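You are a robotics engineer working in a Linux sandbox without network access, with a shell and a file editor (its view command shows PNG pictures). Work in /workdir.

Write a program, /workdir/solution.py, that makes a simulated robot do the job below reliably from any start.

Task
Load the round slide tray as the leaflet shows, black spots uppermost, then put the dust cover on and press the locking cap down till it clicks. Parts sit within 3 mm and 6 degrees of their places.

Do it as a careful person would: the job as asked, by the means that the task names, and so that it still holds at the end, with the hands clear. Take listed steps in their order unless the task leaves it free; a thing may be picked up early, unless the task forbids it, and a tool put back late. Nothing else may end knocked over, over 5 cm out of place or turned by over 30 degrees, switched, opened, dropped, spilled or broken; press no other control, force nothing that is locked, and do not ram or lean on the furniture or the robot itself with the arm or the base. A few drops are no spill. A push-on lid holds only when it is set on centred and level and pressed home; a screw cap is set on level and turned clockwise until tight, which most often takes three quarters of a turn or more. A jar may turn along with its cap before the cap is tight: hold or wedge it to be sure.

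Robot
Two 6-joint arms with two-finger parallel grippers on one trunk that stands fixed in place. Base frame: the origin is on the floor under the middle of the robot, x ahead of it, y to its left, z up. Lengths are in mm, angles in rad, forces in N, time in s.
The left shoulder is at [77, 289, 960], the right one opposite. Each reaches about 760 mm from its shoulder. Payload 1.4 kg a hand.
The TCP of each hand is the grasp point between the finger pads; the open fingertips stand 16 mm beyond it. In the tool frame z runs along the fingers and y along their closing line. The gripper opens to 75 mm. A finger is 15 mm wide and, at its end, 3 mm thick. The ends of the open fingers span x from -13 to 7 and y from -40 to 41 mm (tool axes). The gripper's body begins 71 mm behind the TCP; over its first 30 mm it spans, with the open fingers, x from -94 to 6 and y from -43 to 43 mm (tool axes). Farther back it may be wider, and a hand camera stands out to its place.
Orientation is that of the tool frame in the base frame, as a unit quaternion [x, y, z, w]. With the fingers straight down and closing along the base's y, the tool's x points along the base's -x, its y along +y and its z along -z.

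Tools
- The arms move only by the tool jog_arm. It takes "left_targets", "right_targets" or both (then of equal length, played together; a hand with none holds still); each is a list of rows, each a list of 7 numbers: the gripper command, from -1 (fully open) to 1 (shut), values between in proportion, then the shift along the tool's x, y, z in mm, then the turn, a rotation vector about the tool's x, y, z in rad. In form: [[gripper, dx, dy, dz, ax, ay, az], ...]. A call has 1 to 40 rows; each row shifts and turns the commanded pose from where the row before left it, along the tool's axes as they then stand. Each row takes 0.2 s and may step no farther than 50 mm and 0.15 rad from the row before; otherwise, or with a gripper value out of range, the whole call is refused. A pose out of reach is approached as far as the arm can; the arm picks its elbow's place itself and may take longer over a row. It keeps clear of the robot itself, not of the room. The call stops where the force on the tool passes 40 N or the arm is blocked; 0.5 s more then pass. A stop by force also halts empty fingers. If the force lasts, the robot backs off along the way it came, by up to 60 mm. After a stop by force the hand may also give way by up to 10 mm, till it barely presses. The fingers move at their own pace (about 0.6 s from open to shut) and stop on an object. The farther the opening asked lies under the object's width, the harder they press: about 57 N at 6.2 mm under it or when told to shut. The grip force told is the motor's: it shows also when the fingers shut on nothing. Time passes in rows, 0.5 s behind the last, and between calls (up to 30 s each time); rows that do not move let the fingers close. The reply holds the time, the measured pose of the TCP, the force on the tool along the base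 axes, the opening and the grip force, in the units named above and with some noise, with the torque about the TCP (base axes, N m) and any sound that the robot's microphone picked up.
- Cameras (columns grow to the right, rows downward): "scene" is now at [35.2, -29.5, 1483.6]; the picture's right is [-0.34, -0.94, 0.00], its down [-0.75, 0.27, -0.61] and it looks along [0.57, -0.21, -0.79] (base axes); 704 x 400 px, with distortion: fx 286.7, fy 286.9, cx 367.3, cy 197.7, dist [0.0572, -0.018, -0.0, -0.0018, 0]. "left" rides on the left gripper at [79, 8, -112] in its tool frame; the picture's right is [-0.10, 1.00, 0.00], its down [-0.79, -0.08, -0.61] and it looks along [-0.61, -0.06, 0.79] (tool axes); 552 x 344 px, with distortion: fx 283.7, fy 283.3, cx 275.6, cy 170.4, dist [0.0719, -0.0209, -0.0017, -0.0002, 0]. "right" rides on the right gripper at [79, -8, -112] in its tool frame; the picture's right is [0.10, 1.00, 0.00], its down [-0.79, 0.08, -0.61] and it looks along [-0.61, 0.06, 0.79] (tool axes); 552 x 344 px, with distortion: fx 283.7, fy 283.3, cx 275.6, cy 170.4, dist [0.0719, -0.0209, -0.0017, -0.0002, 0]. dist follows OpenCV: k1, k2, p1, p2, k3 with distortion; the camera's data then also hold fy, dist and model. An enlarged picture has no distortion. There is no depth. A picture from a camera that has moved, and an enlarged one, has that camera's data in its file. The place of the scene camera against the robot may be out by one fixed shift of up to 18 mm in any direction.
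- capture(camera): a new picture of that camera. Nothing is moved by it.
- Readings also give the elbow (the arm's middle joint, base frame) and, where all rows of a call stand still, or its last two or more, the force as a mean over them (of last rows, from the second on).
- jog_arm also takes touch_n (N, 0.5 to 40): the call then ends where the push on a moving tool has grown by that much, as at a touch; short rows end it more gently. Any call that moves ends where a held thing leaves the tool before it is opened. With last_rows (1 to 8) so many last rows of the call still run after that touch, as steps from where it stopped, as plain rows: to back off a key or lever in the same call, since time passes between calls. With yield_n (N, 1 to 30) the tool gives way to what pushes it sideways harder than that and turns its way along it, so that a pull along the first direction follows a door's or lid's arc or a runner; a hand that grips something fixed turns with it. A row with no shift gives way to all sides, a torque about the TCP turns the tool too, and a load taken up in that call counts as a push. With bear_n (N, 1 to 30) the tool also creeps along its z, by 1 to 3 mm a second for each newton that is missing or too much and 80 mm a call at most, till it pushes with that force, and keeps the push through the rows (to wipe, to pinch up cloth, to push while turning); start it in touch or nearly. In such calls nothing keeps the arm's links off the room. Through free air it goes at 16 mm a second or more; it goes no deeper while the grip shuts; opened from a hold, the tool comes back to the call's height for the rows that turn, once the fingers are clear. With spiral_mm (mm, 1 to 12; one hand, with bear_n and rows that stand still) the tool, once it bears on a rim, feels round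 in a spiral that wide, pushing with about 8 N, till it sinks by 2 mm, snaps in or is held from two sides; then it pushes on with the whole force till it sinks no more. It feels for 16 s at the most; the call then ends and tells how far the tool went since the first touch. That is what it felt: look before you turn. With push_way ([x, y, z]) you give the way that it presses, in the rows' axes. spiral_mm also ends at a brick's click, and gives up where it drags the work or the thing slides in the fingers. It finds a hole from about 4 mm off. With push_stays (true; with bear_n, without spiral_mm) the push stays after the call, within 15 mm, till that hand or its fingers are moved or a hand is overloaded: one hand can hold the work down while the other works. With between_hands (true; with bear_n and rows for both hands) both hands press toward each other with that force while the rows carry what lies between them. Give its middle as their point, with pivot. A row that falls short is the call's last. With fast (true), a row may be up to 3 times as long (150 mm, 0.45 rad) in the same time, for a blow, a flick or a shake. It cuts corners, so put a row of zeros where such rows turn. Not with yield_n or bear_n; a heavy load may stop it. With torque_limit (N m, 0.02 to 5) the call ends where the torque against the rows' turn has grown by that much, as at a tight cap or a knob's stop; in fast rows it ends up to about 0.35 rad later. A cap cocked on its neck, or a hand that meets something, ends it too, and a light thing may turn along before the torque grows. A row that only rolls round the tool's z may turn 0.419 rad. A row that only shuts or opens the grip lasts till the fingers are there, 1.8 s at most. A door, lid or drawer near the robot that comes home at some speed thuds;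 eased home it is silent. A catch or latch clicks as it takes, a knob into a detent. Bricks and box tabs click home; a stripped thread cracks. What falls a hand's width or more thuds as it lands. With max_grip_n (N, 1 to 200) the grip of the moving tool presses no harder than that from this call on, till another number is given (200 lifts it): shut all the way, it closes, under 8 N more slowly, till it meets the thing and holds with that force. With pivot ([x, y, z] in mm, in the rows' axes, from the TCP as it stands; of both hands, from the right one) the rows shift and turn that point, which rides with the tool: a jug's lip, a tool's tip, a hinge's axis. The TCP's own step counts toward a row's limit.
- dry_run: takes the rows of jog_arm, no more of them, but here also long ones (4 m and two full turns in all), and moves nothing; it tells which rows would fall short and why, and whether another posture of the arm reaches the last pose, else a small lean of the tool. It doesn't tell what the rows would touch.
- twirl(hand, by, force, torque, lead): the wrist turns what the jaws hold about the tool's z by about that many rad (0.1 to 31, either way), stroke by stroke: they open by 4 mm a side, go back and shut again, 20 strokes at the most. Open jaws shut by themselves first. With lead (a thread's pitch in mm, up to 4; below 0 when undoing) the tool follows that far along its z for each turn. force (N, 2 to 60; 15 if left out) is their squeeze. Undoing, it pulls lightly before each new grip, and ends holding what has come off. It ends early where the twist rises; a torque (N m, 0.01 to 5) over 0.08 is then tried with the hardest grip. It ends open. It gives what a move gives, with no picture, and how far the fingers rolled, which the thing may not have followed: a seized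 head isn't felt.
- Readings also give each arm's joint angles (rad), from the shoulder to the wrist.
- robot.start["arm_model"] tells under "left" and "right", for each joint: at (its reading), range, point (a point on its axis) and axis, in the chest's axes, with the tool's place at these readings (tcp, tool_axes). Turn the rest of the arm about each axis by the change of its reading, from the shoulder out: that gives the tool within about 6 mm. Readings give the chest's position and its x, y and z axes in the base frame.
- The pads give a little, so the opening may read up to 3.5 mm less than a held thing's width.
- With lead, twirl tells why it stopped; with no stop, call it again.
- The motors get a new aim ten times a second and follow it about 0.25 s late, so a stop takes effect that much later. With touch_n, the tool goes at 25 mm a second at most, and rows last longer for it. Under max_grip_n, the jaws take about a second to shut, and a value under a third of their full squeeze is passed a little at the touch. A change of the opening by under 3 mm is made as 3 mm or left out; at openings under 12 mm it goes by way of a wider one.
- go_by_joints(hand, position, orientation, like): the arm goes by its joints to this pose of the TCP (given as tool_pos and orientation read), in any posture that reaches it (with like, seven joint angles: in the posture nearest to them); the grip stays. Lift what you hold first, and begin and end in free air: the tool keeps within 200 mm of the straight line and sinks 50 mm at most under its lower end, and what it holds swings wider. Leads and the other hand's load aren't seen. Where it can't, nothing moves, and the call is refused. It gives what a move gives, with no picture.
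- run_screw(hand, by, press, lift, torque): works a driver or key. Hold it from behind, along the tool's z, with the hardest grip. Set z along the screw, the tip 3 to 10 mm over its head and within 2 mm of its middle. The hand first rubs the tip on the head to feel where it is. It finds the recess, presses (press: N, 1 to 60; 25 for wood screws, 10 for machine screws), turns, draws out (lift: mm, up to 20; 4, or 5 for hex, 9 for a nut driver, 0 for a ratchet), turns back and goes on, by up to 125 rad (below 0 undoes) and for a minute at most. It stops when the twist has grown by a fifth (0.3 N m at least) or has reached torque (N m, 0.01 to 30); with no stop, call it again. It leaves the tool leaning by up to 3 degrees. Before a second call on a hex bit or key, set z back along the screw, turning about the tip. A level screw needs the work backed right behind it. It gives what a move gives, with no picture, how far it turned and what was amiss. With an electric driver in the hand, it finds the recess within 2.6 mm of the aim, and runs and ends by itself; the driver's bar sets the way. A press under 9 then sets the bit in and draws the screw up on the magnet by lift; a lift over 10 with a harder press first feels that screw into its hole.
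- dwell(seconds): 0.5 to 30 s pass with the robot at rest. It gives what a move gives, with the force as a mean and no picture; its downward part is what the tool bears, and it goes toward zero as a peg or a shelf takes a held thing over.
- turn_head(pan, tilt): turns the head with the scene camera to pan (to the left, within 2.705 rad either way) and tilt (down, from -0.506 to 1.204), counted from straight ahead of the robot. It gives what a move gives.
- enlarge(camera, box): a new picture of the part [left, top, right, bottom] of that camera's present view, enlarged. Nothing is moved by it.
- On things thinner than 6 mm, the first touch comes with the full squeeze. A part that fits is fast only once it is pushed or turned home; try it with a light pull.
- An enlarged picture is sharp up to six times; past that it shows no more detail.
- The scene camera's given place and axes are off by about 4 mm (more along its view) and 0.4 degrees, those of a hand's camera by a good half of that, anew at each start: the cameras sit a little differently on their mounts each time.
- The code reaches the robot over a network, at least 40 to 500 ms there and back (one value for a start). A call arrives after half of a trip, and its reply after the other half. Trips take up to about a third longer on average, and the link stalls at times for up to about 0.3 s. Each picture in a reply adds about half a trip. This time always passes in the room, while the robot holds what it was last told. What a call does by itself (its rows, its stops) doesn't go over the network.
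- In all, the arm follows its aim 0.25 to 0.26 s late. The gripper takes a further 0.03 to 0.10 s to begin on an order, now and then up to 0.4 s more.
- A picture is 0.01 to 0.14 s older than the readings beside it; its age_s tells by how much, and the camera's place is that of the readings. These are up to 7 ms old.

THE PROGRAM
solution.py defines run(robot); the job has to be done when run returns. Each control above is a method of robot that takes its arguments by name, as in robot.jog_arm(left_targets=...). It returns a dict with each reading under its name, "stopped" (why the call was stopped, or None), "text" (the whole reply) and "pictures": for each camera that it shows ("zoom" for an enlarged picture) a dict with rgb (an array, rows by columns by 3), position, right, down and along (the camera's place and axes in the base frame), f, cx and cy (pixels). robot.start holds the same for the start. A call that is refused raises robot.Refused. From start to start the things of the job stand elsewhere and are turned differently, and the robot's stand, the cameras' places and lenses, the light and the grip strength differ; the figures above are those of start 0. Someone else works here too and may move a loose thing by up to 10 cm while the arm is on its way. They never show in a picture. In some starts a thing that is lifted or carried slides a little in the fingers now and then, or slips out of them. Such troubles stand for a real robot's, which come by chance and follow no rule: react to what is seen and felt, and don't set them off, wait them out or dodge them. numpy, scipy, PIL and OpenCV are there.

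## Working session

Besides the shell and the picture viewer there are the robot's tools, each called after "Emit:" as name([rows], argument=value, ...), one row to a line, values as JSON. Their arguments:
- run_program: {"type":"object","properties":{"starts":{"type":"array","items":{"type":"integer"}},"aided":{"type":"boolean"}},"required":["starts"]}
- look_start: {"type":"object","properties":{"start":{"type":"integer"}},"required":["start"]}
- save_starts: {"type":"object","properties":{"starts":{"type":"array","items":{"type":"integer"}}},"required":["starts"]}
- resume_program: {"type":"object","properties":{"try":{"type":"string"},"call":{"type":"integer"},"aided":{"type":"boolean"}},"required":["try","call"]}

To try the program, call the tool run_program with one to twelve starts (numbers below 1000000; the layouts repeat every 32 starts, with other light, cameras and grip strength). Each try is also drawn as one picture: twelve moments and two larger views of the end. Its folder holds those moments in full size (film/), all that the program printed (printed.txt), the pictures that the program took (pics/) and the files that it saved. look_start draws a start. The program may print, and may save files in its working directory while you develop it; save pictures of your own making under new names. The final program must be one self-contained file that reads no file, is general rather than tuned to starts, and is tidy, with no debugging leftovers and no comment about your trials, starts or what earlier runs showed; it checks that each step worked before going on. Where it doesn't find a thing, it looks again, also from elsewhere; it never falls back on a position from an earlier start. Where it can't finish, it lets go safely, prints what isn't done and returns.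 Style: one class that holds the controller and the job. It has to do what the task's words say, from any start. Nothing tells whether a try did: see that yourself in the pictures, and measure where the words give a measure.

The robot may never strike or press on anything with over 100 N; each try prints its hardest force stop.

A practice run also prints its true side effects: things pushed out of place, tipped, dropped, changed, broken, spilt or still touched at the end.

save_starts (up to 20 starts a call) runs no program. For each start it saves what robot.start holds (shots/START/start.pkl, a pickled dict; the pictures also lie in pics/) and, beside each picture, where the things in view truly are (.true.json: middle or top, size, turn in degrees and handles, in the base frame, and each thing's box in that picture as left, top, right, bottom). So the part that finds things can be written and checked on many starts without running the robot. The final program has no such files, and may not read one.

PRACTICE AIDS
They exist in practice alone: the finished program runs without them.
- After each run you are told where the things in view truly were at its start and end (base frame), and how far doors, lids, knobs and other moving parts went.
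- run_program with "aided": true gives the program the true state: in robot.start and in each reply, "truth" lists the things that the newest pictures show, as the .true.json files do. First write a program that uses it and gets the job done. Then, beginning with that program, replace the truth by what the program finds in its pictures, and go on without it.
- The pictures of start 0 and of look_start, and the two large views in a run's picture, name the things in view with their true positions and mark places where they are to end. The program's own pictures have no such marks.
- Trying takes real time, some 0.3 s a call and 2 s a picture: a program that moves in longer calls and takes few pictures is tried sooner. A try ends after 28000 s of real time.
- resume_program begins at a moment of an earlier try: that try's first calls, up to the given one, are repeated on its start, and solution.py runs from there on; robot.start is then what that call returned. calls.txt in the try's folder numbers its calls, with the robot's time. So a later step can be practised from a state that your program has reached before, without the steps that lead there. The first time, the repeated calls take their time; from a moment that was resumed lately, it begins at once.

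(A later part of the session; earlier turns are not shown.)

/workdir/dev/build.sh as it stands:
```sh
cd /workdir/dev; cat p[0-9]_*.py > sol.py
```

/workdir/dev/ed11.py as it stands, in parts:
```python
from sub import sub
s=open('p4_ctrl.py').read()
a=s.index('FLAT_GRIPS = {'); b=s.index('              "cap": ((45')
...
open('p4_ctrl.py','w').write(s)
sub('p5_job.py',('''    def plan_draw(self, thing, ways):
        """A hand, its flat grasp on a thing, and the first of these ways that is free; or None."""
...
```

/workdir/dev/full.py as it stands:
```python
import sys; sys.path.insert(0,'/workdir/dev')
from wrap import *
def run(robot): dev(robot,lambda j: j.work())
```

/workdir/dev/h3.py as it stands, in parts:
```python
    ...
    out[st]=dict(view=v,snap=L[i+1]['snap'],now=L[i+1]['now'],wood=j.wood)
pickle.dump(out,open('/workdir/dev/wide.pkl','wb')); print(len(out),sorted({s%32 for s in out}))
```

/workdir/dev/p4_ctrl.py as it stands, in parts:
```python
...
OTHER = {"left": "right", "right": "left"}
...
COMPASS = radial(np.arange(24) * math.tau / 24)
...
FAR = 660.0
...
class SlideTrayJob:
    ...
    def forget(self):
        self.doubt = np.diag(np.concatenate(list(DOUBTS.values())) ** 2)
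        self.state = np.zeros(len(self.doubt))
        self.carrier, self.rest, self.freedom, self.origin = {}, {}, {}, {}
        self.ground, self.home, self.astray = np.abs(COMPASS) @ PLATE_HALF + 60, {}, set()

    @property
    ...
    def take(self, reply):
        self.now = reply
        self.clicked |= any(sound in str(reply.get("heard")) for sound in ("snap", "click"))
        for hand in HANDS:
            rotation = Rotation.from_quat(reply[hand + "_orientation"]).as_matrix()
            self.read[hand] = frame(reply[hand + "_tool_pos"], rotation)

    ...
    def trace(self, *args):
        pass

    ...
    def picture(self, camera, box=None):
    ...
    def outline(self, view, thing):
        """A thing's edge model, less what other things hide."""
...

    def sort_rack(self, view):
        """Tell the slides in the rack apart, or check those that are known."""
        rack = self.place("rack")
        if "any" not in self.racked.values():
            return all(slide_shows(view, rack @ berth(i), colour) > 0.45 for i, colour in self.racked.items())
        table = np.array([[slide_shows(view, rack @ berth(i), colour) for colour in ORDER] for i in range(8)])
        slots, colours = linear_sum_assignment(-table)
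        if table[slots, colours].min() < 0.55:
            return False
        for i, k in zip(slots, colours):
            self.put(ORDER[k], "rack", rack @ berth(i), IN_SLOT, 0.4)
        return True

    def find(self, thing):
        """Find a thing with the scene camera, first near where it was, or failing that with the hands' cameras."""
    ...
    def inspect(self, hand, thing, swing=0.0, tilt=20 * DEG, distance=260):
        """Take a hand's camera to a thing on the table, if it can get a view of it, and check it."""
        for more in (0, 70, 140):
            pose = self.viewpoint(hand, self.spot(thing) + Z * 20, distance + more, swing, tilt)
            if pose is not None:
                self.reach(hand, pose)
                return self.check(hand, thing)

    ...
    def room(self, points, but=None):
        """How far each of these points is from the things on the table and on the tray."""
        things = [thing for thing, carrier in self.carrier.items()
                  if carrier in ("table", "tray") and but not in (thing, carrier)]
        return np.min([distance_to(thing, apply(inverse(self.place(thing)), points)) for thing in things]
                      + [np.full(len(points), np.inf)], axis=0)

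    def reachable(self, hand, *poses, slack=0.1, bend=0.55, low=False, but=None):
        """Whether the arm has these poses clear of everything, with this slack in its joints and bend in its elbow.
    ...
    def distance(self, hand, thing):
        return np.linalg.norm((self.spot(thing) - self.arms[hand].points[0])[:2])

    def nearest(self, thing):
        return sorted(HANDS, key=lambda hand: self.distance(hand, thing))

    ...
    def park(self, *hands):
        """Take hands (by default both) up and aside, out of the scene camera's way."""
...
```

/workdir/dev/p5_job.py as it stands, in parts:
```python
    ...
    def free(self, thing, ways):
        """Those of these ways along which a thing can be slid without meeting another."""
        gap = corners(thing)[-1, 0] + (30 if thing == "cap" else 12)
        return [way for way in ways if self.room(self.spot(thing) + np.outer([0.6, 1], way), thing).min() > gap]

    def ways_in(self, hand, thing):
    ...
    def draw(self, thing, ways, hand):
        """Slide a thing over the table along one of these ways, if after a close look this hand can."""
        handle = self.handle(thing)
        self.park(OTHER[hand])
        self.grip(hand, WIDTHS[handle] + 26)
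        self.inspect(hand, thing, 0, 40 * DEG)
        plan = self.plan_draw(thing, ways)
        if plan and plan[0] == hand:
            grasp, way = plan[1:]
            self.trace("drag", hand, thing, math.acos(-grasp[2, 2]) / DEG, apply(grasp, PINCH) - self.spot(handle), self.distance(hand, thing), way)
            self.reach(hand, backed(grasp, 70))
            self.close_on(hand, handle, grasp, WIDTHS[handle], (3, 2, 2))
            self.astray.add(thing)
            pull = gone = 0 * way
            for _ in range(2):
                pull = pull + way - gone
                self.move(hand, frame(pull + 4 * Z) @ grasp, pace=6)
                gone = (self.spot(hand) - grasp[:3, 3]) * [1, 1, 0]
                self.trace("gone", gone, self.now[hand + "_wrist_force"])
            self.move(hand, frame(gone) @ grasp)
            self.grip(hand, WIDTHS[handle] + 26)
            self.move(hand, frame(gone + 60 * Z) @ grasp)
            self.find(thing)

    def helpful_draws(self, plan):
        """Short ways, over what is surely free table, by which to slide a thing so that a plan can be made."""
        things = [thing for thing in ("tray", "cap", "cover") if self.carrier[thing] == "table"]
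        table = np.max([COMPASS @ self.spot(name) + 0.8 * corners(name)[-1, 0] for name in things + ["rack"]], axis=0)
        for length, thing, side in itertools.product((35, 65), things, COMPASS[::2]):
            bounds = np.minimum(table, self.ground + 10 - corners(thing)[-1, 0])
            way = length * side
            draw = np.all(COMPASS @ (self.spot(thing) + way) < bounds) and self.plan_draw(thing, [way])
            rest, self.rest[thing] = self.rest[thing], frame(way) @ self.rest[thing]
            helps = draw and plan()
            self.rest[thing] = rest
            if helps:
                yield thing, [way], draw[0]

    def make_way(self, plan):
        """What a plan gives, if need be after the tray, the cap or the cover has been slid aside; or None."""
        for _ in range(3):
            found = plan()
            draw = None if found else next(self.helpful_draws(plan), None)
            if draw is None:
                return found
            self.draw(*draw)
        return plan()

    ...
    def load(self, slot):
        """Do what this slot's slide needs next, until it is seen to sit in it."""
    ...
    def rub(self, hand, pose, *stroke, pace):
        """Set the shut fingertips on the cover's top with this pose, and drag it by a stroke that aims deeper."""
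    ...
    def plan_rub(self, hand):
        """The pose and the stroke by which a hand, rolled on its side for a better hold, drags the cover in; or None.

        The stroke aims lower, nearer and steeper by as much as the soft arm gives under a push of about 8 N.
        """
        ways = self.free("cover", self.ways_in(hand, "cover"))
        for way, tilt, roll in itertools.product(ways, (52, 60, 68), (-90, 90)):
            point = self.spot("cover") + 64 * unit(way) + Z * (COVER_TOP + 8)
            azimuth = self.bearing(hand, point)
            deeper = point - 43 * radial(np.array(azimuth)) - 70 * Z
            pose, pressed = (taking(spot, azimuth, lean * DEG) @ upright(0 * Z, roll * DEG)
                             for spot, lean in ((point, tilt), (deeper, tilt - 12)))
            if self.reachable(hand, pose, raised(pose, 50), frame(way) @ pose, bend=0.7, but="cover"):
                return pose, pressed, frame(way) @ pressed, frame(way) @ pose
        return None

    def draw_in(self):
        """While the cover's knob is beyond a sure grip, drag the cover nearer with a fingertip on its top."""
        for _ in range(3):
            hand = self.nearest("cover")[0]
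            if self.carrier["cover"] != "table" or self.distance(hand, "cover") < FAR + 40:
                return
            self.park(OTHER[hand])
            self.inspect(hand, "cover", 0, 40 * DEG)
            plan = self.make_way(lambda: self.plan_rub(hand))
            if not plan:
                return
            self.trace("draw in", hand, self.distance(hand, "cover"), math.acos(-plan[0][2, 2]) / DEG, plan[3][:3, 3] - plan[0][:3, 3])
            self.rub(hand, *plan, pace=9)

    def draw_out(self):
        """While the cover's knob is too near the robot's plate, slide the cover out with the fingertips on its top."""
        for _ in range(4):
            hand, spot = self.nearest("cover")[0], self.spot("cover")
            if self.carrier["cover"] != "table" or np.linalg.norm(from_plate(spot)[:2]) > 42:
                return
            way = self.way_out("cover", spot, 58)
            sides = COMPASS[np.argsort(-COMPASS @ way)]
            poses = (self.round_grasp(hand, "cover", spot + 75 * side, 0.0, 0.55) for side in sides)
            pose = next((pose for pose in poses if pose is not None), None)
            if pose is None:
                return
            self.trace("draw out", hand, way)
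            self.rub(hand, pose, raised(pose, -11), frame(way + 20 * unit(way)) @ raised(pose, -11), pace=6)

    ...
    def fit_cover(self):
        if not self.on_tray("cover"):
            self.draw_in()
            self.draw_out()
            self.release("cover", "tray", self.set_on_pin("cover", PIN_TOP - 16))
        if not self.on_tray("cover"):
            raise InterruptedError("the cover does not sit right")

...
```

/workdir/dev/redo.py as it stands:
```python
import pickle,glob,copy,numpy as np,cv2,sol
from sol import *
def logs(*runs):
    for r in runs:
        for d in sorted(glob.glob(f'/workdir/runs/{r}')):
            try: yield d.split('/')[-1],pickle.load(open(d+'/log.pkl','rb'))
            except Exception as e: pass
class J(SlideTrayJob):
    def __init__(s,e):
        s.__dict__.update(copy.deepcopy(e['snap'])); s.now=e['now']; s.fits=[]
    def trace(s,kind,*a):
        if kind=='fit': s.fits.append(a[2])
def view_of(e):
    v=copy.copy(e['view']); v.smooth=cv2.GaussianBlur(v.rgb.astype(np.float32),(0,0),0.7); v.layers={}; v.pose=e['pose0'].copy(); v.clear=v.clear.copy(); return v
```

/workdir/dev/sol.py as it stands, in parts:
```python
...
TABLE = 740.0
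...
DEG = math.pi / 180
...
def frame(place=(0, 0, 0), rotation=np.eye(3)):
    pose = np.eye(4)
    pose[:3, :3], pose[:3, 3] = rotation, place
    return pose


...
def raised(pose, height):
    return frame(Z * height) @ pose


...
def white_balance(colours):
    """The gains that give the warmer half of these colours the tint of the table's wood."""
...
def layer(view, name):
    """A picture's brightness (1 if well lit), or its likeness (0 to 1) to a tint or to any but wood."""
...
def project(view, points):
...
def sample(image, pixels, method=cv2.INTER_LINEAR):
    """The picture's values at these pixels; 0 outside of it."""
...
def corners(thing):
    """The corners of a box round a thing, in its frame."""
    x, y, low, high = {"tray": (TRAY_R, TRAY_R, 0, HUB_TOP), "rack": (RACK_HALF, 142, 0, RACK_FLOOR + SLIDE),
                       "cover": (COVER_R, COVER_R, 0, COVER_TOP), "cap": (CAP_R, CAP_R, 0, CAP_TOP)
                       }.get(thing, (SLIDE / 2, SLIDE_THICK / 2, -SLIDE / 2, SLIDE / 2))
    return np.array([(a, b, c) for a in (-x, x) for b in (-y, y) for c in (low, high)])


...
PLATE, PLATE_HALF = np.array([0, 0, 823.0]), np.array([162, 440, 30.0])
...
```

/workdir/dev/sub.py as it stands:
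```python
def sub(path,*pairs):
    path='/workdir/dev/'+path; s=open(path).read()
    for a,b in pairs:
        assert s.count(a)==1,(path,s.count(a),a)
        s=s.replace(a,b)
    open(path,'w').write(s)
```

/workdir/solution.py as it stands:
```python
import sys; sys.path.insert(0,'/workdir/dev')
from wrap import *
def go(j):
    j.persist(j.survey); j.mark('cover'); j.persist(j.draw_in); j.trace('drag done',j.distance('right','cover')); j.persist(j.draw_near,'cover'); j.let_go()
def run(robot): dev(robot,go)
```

View /workdir/pics/a.png

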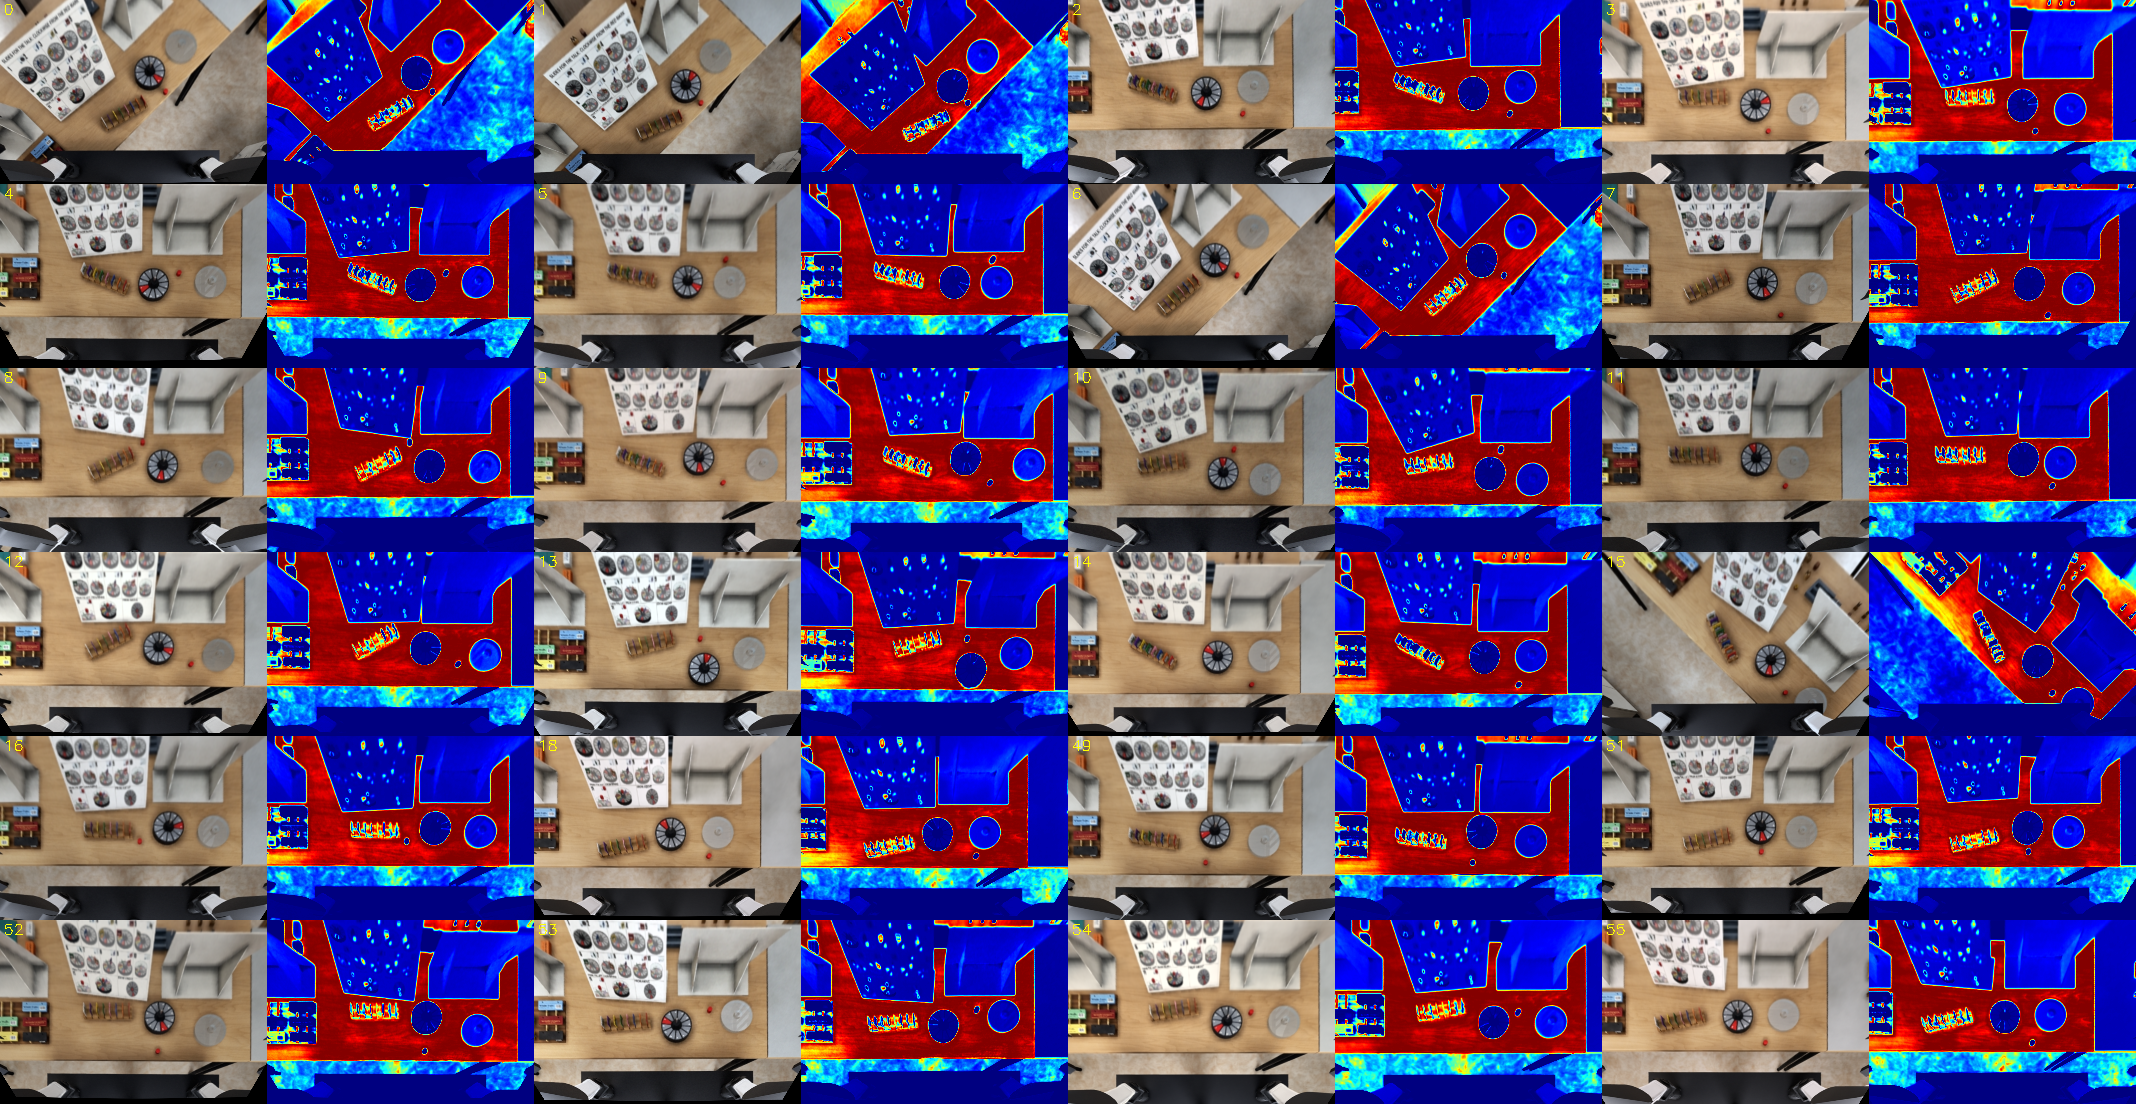

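```bash
cd /workdir/dev; cat > ed12.py <<'EOF'
from sub import sub
sub('p4_ctrl.py',('''    def sort_rack(self, view):
''','''    def outline_table(self):
        """Note how far the table surely reaches: the hull of the things on it and of the wood that adjoins them."""
        self.take(self.robot.turn_head(pan=0.0, tilt=1.0))
        view = self.picture("scene")
        grid = np.stack(np.meshgrid(np.arange(0, 1100, 5), np.arange(-800, 800, 5), [TABLE]), -1)[:, :, 0]
        wood = np.uint8(sample(layer(view, "wood"), project(view, grid)) > 0.85)
        patches = cv2.connectedComponents(cv2.morphologyEx(wood, cv2.MORPH_OPEN, np.ones((3, 3))))[1]
        points, patches = grid[patches > 0], patches[patches > 0]
        points = [points[np.isin(patches, patches[self.room(points) < 20])]]
        points += [self.spot(thing) + 0.8 * corners(thing)[-1, 0] * COMPASS for thing in self.home]
        self.table = cv2.convexHull(np.float32(np.vstack(points)[:, :2]))

    def to_brink(self, point):
        """How far a point lies inside the table's outline."""
        return cv2.pointPolygonTest(self.table, point[:2].tolist(), True)

    def sort_rack(self, view):
'''),('''        self.ground, self.home, self.astray = np.abs(COMPASS) @ PLATE_HALF + 60, {}, set()
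''','''        self.ground, self.table, self.home, self.astray = np.abs(COMPASS) @ PLATE_HALF + 60, None, {}, set()
'''))
sub('p5_job.py',('''        """Those of these ways along which a thing can be slid without meeting another."""
        gap = corners(thing)[-1, 0] + (30 if thing == "cap" else 12)
        return [way for way in ways if self.room(self.spot(thing) + np.outer([0.6, 1], way), thing).min() > gap]
''','''        """Those of these ways along which a thing can be slid without meeting another or nearing the table's brink."""
        spot, radius = self.spot(thing), corners(thing)[-1, 0]
        gap, brink = radius + (30 if thing == "cap" else 12), min(self.to_brink(spot), 22 + radius / 3)
        return [way for way in ways
                if self.room(spot + np.outer([0.6, 1], way), thing).min() > gap and self.to_brink(spot + way) > brink]
'''),('''        """Short ways, over what is surely free table, by which to slide a thing so that a plan can be made."""
        things = [thing for thing in ("tray", "cap", "cover") if self.carrier[thing] == "table"]
        table = np.max([COMPASS @ self.spot(name) + 0.8 * corners(name)[-1, 0] for name in things + ["rack"]], axis=0)
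        for length, thing, side in itertools.product((35, 65), things, COMPASS[::2]):
            bounds = np.minimum(table, self.ground + 10 - corners(thing)[-1, 0])
            way = length * side
''','''        """Short ways, over the free ground, by which to slide a thing so that a plan can be made."""
        things = [thing for thing in ("tray", "cap", "cover") if self.carrier[thing] == "table"]
        for length, thing, side in itertools.product((35, 65), things, COMPASS[::2]):
            way, bounds = length * side, self.ground + 10 - corners(thing)[-1, 0]
'''),('''        for _ in range(3):
            hand = self.nearest(thing)[0]
            if self.carrier[thing] != "table" or self.distance(hand, thing) < FAR:
                return
''','''        for attempt in range(5):
            hand = self.nearest(thing)[0]
            beyond = self.distance(hand, thing) - FAR
            if self.carrier[thing] != "table" or beyond < (15 if attempt else 0):
                return
            if thing == "cover" and beyond > 45 and attempt < 3 and self.draw_in(hand):
                continue
'''),('''            self.find(thing)

    def pin_arc''','''            self.find(thing)
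        self.outline_table()

    def pin_arc'''),('''            self.draw_in()
''',''),('''            if self.reachable(hand, pose, raised(pose, 50), frame(way) @ pose, bend=0.7, but="cover"):
''','''            if self.to_brink(point + way) > 15 and self.reachable(
                    hand, pose, raised(pose, 50), frame(way) @ pose, bend=0.7, but="cover"):
'''))
s=open('p5_job.py').read()
a=s.index('    def draw_in(self):'); b=s.index('    def draw_out(self):')
s=s[:a]+'''    def draw_in(self, hand):
        """Drag the cover nearer with a fingertip, as its knob is beyond a sure grip; tells whether that was tried."""
        self.park(OTHER[hand])
        self.inspect(hand, "cover", 0, 40 * DEG)
        plan = self.make_way(lambda: self.plan_rub(hand))
        if plan:
            self.trace("draw in", hand, self.distance(hand, "cover"), math.acos(-plan[0][2, 2]) / DEG, plan[3][:3, 3] - plan[0][:3, 3])
            self.rub(hand, *plan, pace=9)
        return bool(plan)

'''+s[b:]
open('p5_job.py','w').write(s)
EOF
python3 ed12.py; sh build.sh
cat > h5.py <<'EOF'
from redo import *
import sys,time
W=pickle.load(open('wide.pkl','rb')); seen=set(); tiles=[]
class R:
    def turn_head(s,**k): return None
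for st,e in sorted(W.items()):
    j=J(e); v=e['view']; v.smooth=cv2.GaussianBlur(v.rgb.astype(np.float32),(0,0),0.7)*white_balance(e['wood']['scene']); v.layers={}
    j.robot=R(); j.take=lambda r:None; j.picture=lambda c:v
    if not hasattr(j,'home') or len(j.home)<4: j.home={t:j.spot(t) for t in ('tray','rack','cover','cap')}
    t0=time.time(); j.outline_table()
    print(st%32,st,[round(j.to_brink(j.spot(t))) for t in ('tray','rack','cover','cap')],round(time.time()-t0,2))
    if st%32 in seen: continue
    seen.add(st%32)
    g=np.stack(np.meshgrid(np.arange(1100,0,-6.),np.arange(800,-800,-6.),[TABLE],indexing='ij'),-1)[:,:,0]
    t=np.ascontiguousarray(np.clip(sample(v.smooth,project(v,g)),0,255).astype(np.uint8)[...,::-1]); h=j.table[:,0]
    cv2.polylines(t,[np.int32(np.c_[(800-h[:,1])/6,(1100-h[:,0])/6])],True,(0,255,0)); cv2.putText(t,str(st),(3,14),0,.5,(0,255,255)); tiles.append(t)
tiles+= [0*tiles[0]]*(-len(tiles)%6)
cv2.imwrite('/workdir/pics/a.png',np.vstack([np.hstack(tiles[i:i+6]) for i in range(0,len(tiles),6)]))
EOF
python3 h5.py | sort -n | cut -d']' -f1 | paste - - - 
```

```text
0 0 [162, 104, 144, 21	0 160 [159, 102, 140, 19	0 192 [158, 101, 140, 18
0 224 [146, 102, 82, 10	0 256 [192, 105, 146, 23	0 288 [161, 104, 141, 21
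0 64 [161, 104, 143, 21	0 96 [161, 103, 142, 21	1 1 [161, 107, 164, 31
1 123457 [161, 108, 164, 31	1 33 [163, 110, 166, 33	2 2 [200, 229, 241, 85
2 34 [200, 226, 238, 83	2 98 [197, 227, 238, 82	3 3 [200, 244, 184, 54
3 99 [200, 245, 182, 54	4 4 [183, 213, 193, 258	4 68 [182, 212, 192, 259
5 101 [180, 215, 183, 304	5 5 [180, 215, 182, 302	6 198 [211, 216, 174, 60
6 230 [213, 220, 175, 62	6 262 [211, 217, 172, 59	6 294 [213, 218, 176, 61
6 38 [211, 216, 174, 60	6 6 [214, 219, 176, 62	6 70 [214, 220, 176, 62
6 987654 [212, 217, 174, 60	7 103 [216, 200, 192, 37	7 39 [216, 199, 192, 37
7 7 [216, 199, 192, 36	8 104 [169, 178, 154, 317	8 168 [164, 176, 157, 313
8 72 [169, 180, 154, 317	8 8 [168, 178, 154, 315	9 41 [241, 217, 155, 106
9 9 [238, 217, 150, 102	10 10 [174, 228, 145, 322	11 11 [233, 256, 217, 80
11 171 [232, 257, 218, 81	11 43 [233, 258, 219, 82	12 12 [212, 247, 162, 126
12 76 [212, 245, 160, 126	13 13 [112, 257, 210, 297	14 14 [206, 234, 218, 51
14 174 [204, 232, 218, 49	14 78 [205, 232, 219, 51	15 111 [222, 112, 73, 96
15 15 [225, 105, 73, 95	15 47 [223, 113, 74, 98	15 79 [222, 114, 74, 96
16 16 [209, 196, 176, 138	16 48 [211, 196, 179, 139	16 80 [208, 193, 177, 136
17 49 [245, 198, 197, 69	18 18 [183, 113, 197, 61	18 50 [184, 112, 197, 62
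18 82 [183, 111, 198, 62	19 51 [217, 144, 197, 82	20 52 [244, 279, 178, 53
21 53 [182, 203, 190, 281	22 182 [171, 241, 177, 236	22 54 [170, 239, 177, 235
22 86 [173, 241, 180, 238	23 55 [192, 171, 206, 45	
```

View /workdir/pics/a.png

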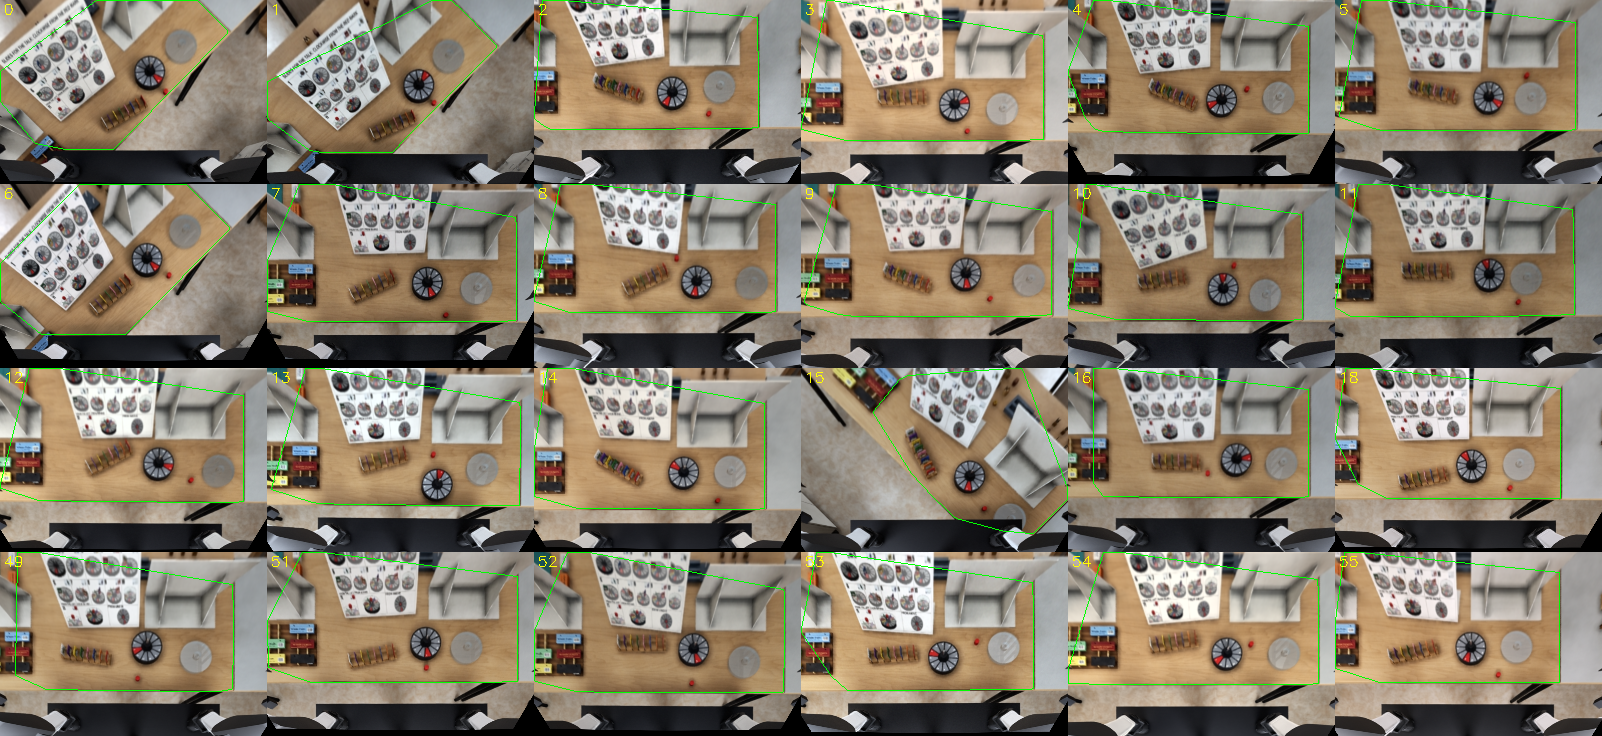

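```bash
cd /workdir/dev; cat > h6.py <<'EOF'
from redo import *
import sys,time
W=pickle.load(open('wide.pkl','rb')); tiles=[]
class R:
    def turn_head(s,**k): return None
for st in map(int,sys.argv[1:]):
    e=W[st]; j=J(e); v=e['view']; v.smooth=cv2.GaussianBlur(v.rgb.astype(np.float32),(0,0),0.7)*white_balance(e['wood']['scene']); v.layers={}
    j.robot=R(); j.take=lambda r:None; j.picture=lambda c:v
    j.outline_table(); print(st,white_balance(e['wood']['scene']),j.spot('tray'))
    g=np.stack(np.meshgrid(np.arange(1100,0,-3.),np.arange(800,-800,-3.),[TABLE],indexing='ij'),-1)[:,:,0]; p=project(v,g)
    t=np.ascontiguousarray(np.clip(sample(v.smooth,p),0,255).astype(np.uint8)[...,::-1]); h=j.table[:,0]
    cv2.polylines(t,[np.int32(np.c_[(800-h[:,1])/3,(1100-h[:,0])/3])],True,(0,255,0)); cv2.putText(t,str(st),(3,14),0,.5,(0,255,255))
    tiles.append(np.vstack([t,cv2.applyColorMap((sample(layer(v,'wood'),p)*255).astype(np.uint8),cv2.COLORMAP_JET)]))
cv2.imwrite('/workdir/pics/a.png',np.hstack(tiles))
EOF
python3 h6.py 224 256 192
```

```text
224 [0.9825646 1.0022368 1.0240531] [645.76278831 -93.31847539 740.16516339]
256 [1.0003139 1.0163691 0.9760037] [ 699.08428622 -113.77389384  740.03537912]
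192 [1.0078449 1.005076  0.971116 ] [641.67366425 -96.15380487 740.48117592]
```

View /workdir/pics/a.png

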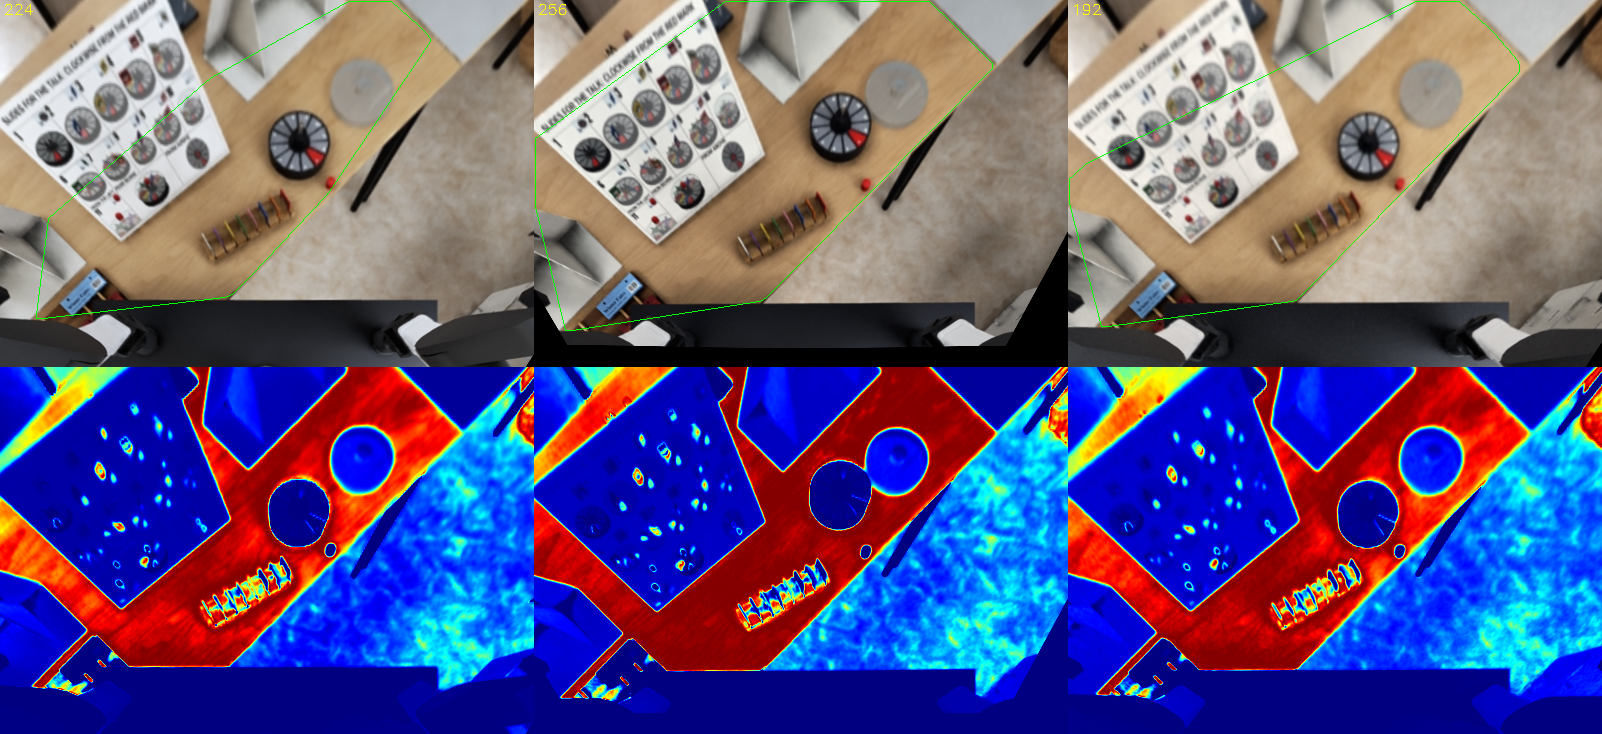

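```bash
cd /workdir/dev; sed -i 's/cv2.imwrite.*//' h5.py; for t in 0.85 0.78 0.72 0.66; do sed -i "s/project(view, grid)) > 0\.[0-9]*)\$/project(view, grid)) > $t)/" p4_ctrl.py; sh build.sh; grep -c "grid)) > $t)" sol.py; python3 h5.py | sort -n | cut -d']' -f1 | tr -d '[,' > /tmp/t$t.txt; done; python3 - <<'EOF'
import numpy as np
A={t:np.loadtxt(f'/tmp/t{t}.txt') for t in ('0.85','0.78','0.72','0.66')}
for t,a in A.items():
    d=a[:,2:]-A['0.85'][:,2:]; print(t,np.median(d),[(int(r[1]),x.astype(int).tolist()) for r,x in zip(a,d) if np.abs(x).max()>5])
EOF
```

```text
1
1
1
1
0.85 0.0 []
0.78 1.0 [(224, [15, 2, 61, 11]), (15, [0, 11, 0, 1]), (47, [1, 10, 0, 1])]
0.72 2.0 [(0, [6, 4, 8, 7]), (224, [16, 3, 61, 12]), (64, [6, 3, 8, 6]), (33, [4, 0, 6, 4]), (230, [5, 1, 8, 5]), (262, [3, 1, 6, 3]), (38, [7, 4, 7, 6]), (70, [4, 1, 6, 5]), (111, [4, 6, 0, 0]), (15, [0, 13, 0, 1]), (47, [1, 10, 0, 1])]
0.66 4.0 [(0, [6, 4, 8, 7]), (160, [8, 5, 11, 8]), (192, [9, 5, 11, 8]), (224, [17, 3, 63, 13]), (288, [4, 2, 8, 4]), (64, [6, 3, 8, 6]), (1, [6, 4, 9, 6]), (33, [6, 2, 9, 6]), (98, [9, 7, 3, 6]), (101, [8, 9, 4, 0]), (198, [6, 4, 8, 6]), (230, [6, 1, 8, 6]), (262, [3, 1, 6, 3]), (294, [6, 4, 7, 6]), (38, [8, 5, 10, 8]), (6, [5, 1, 9, 6]), (70, [5, 1, 7, 6]), (987654, [7, 4, 9, 7]), (9, [26, 29, 0, 19]), (111, [4, 11, 0, 1]), (15, [1, 17, 0, 2]), (47, [5, 13, 0, 1]), (79, [4, 10, 0, 2]), (54, [27, 29, 10, 19])]
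```

```bash
cd /workdir/dev; sed -i "s/project(view, grid)) > 0\.[0-9]*)\$/project(view, grid)) > 0.78)/" p4_ctrl.py; sh build.sh; grep -n "grid)) > " sol.py; cp full.py ../solution.py
```

```text
527:    tops = (best >= cv2.dilate(best, np.ones((13, 13)))) & (sample(np.ones_like(view.clear), project(view, grid)) > 0)
1018:        wood = np.uint8(sample(layer(view, "wood"), project(view, grid)) > 0.78)
```

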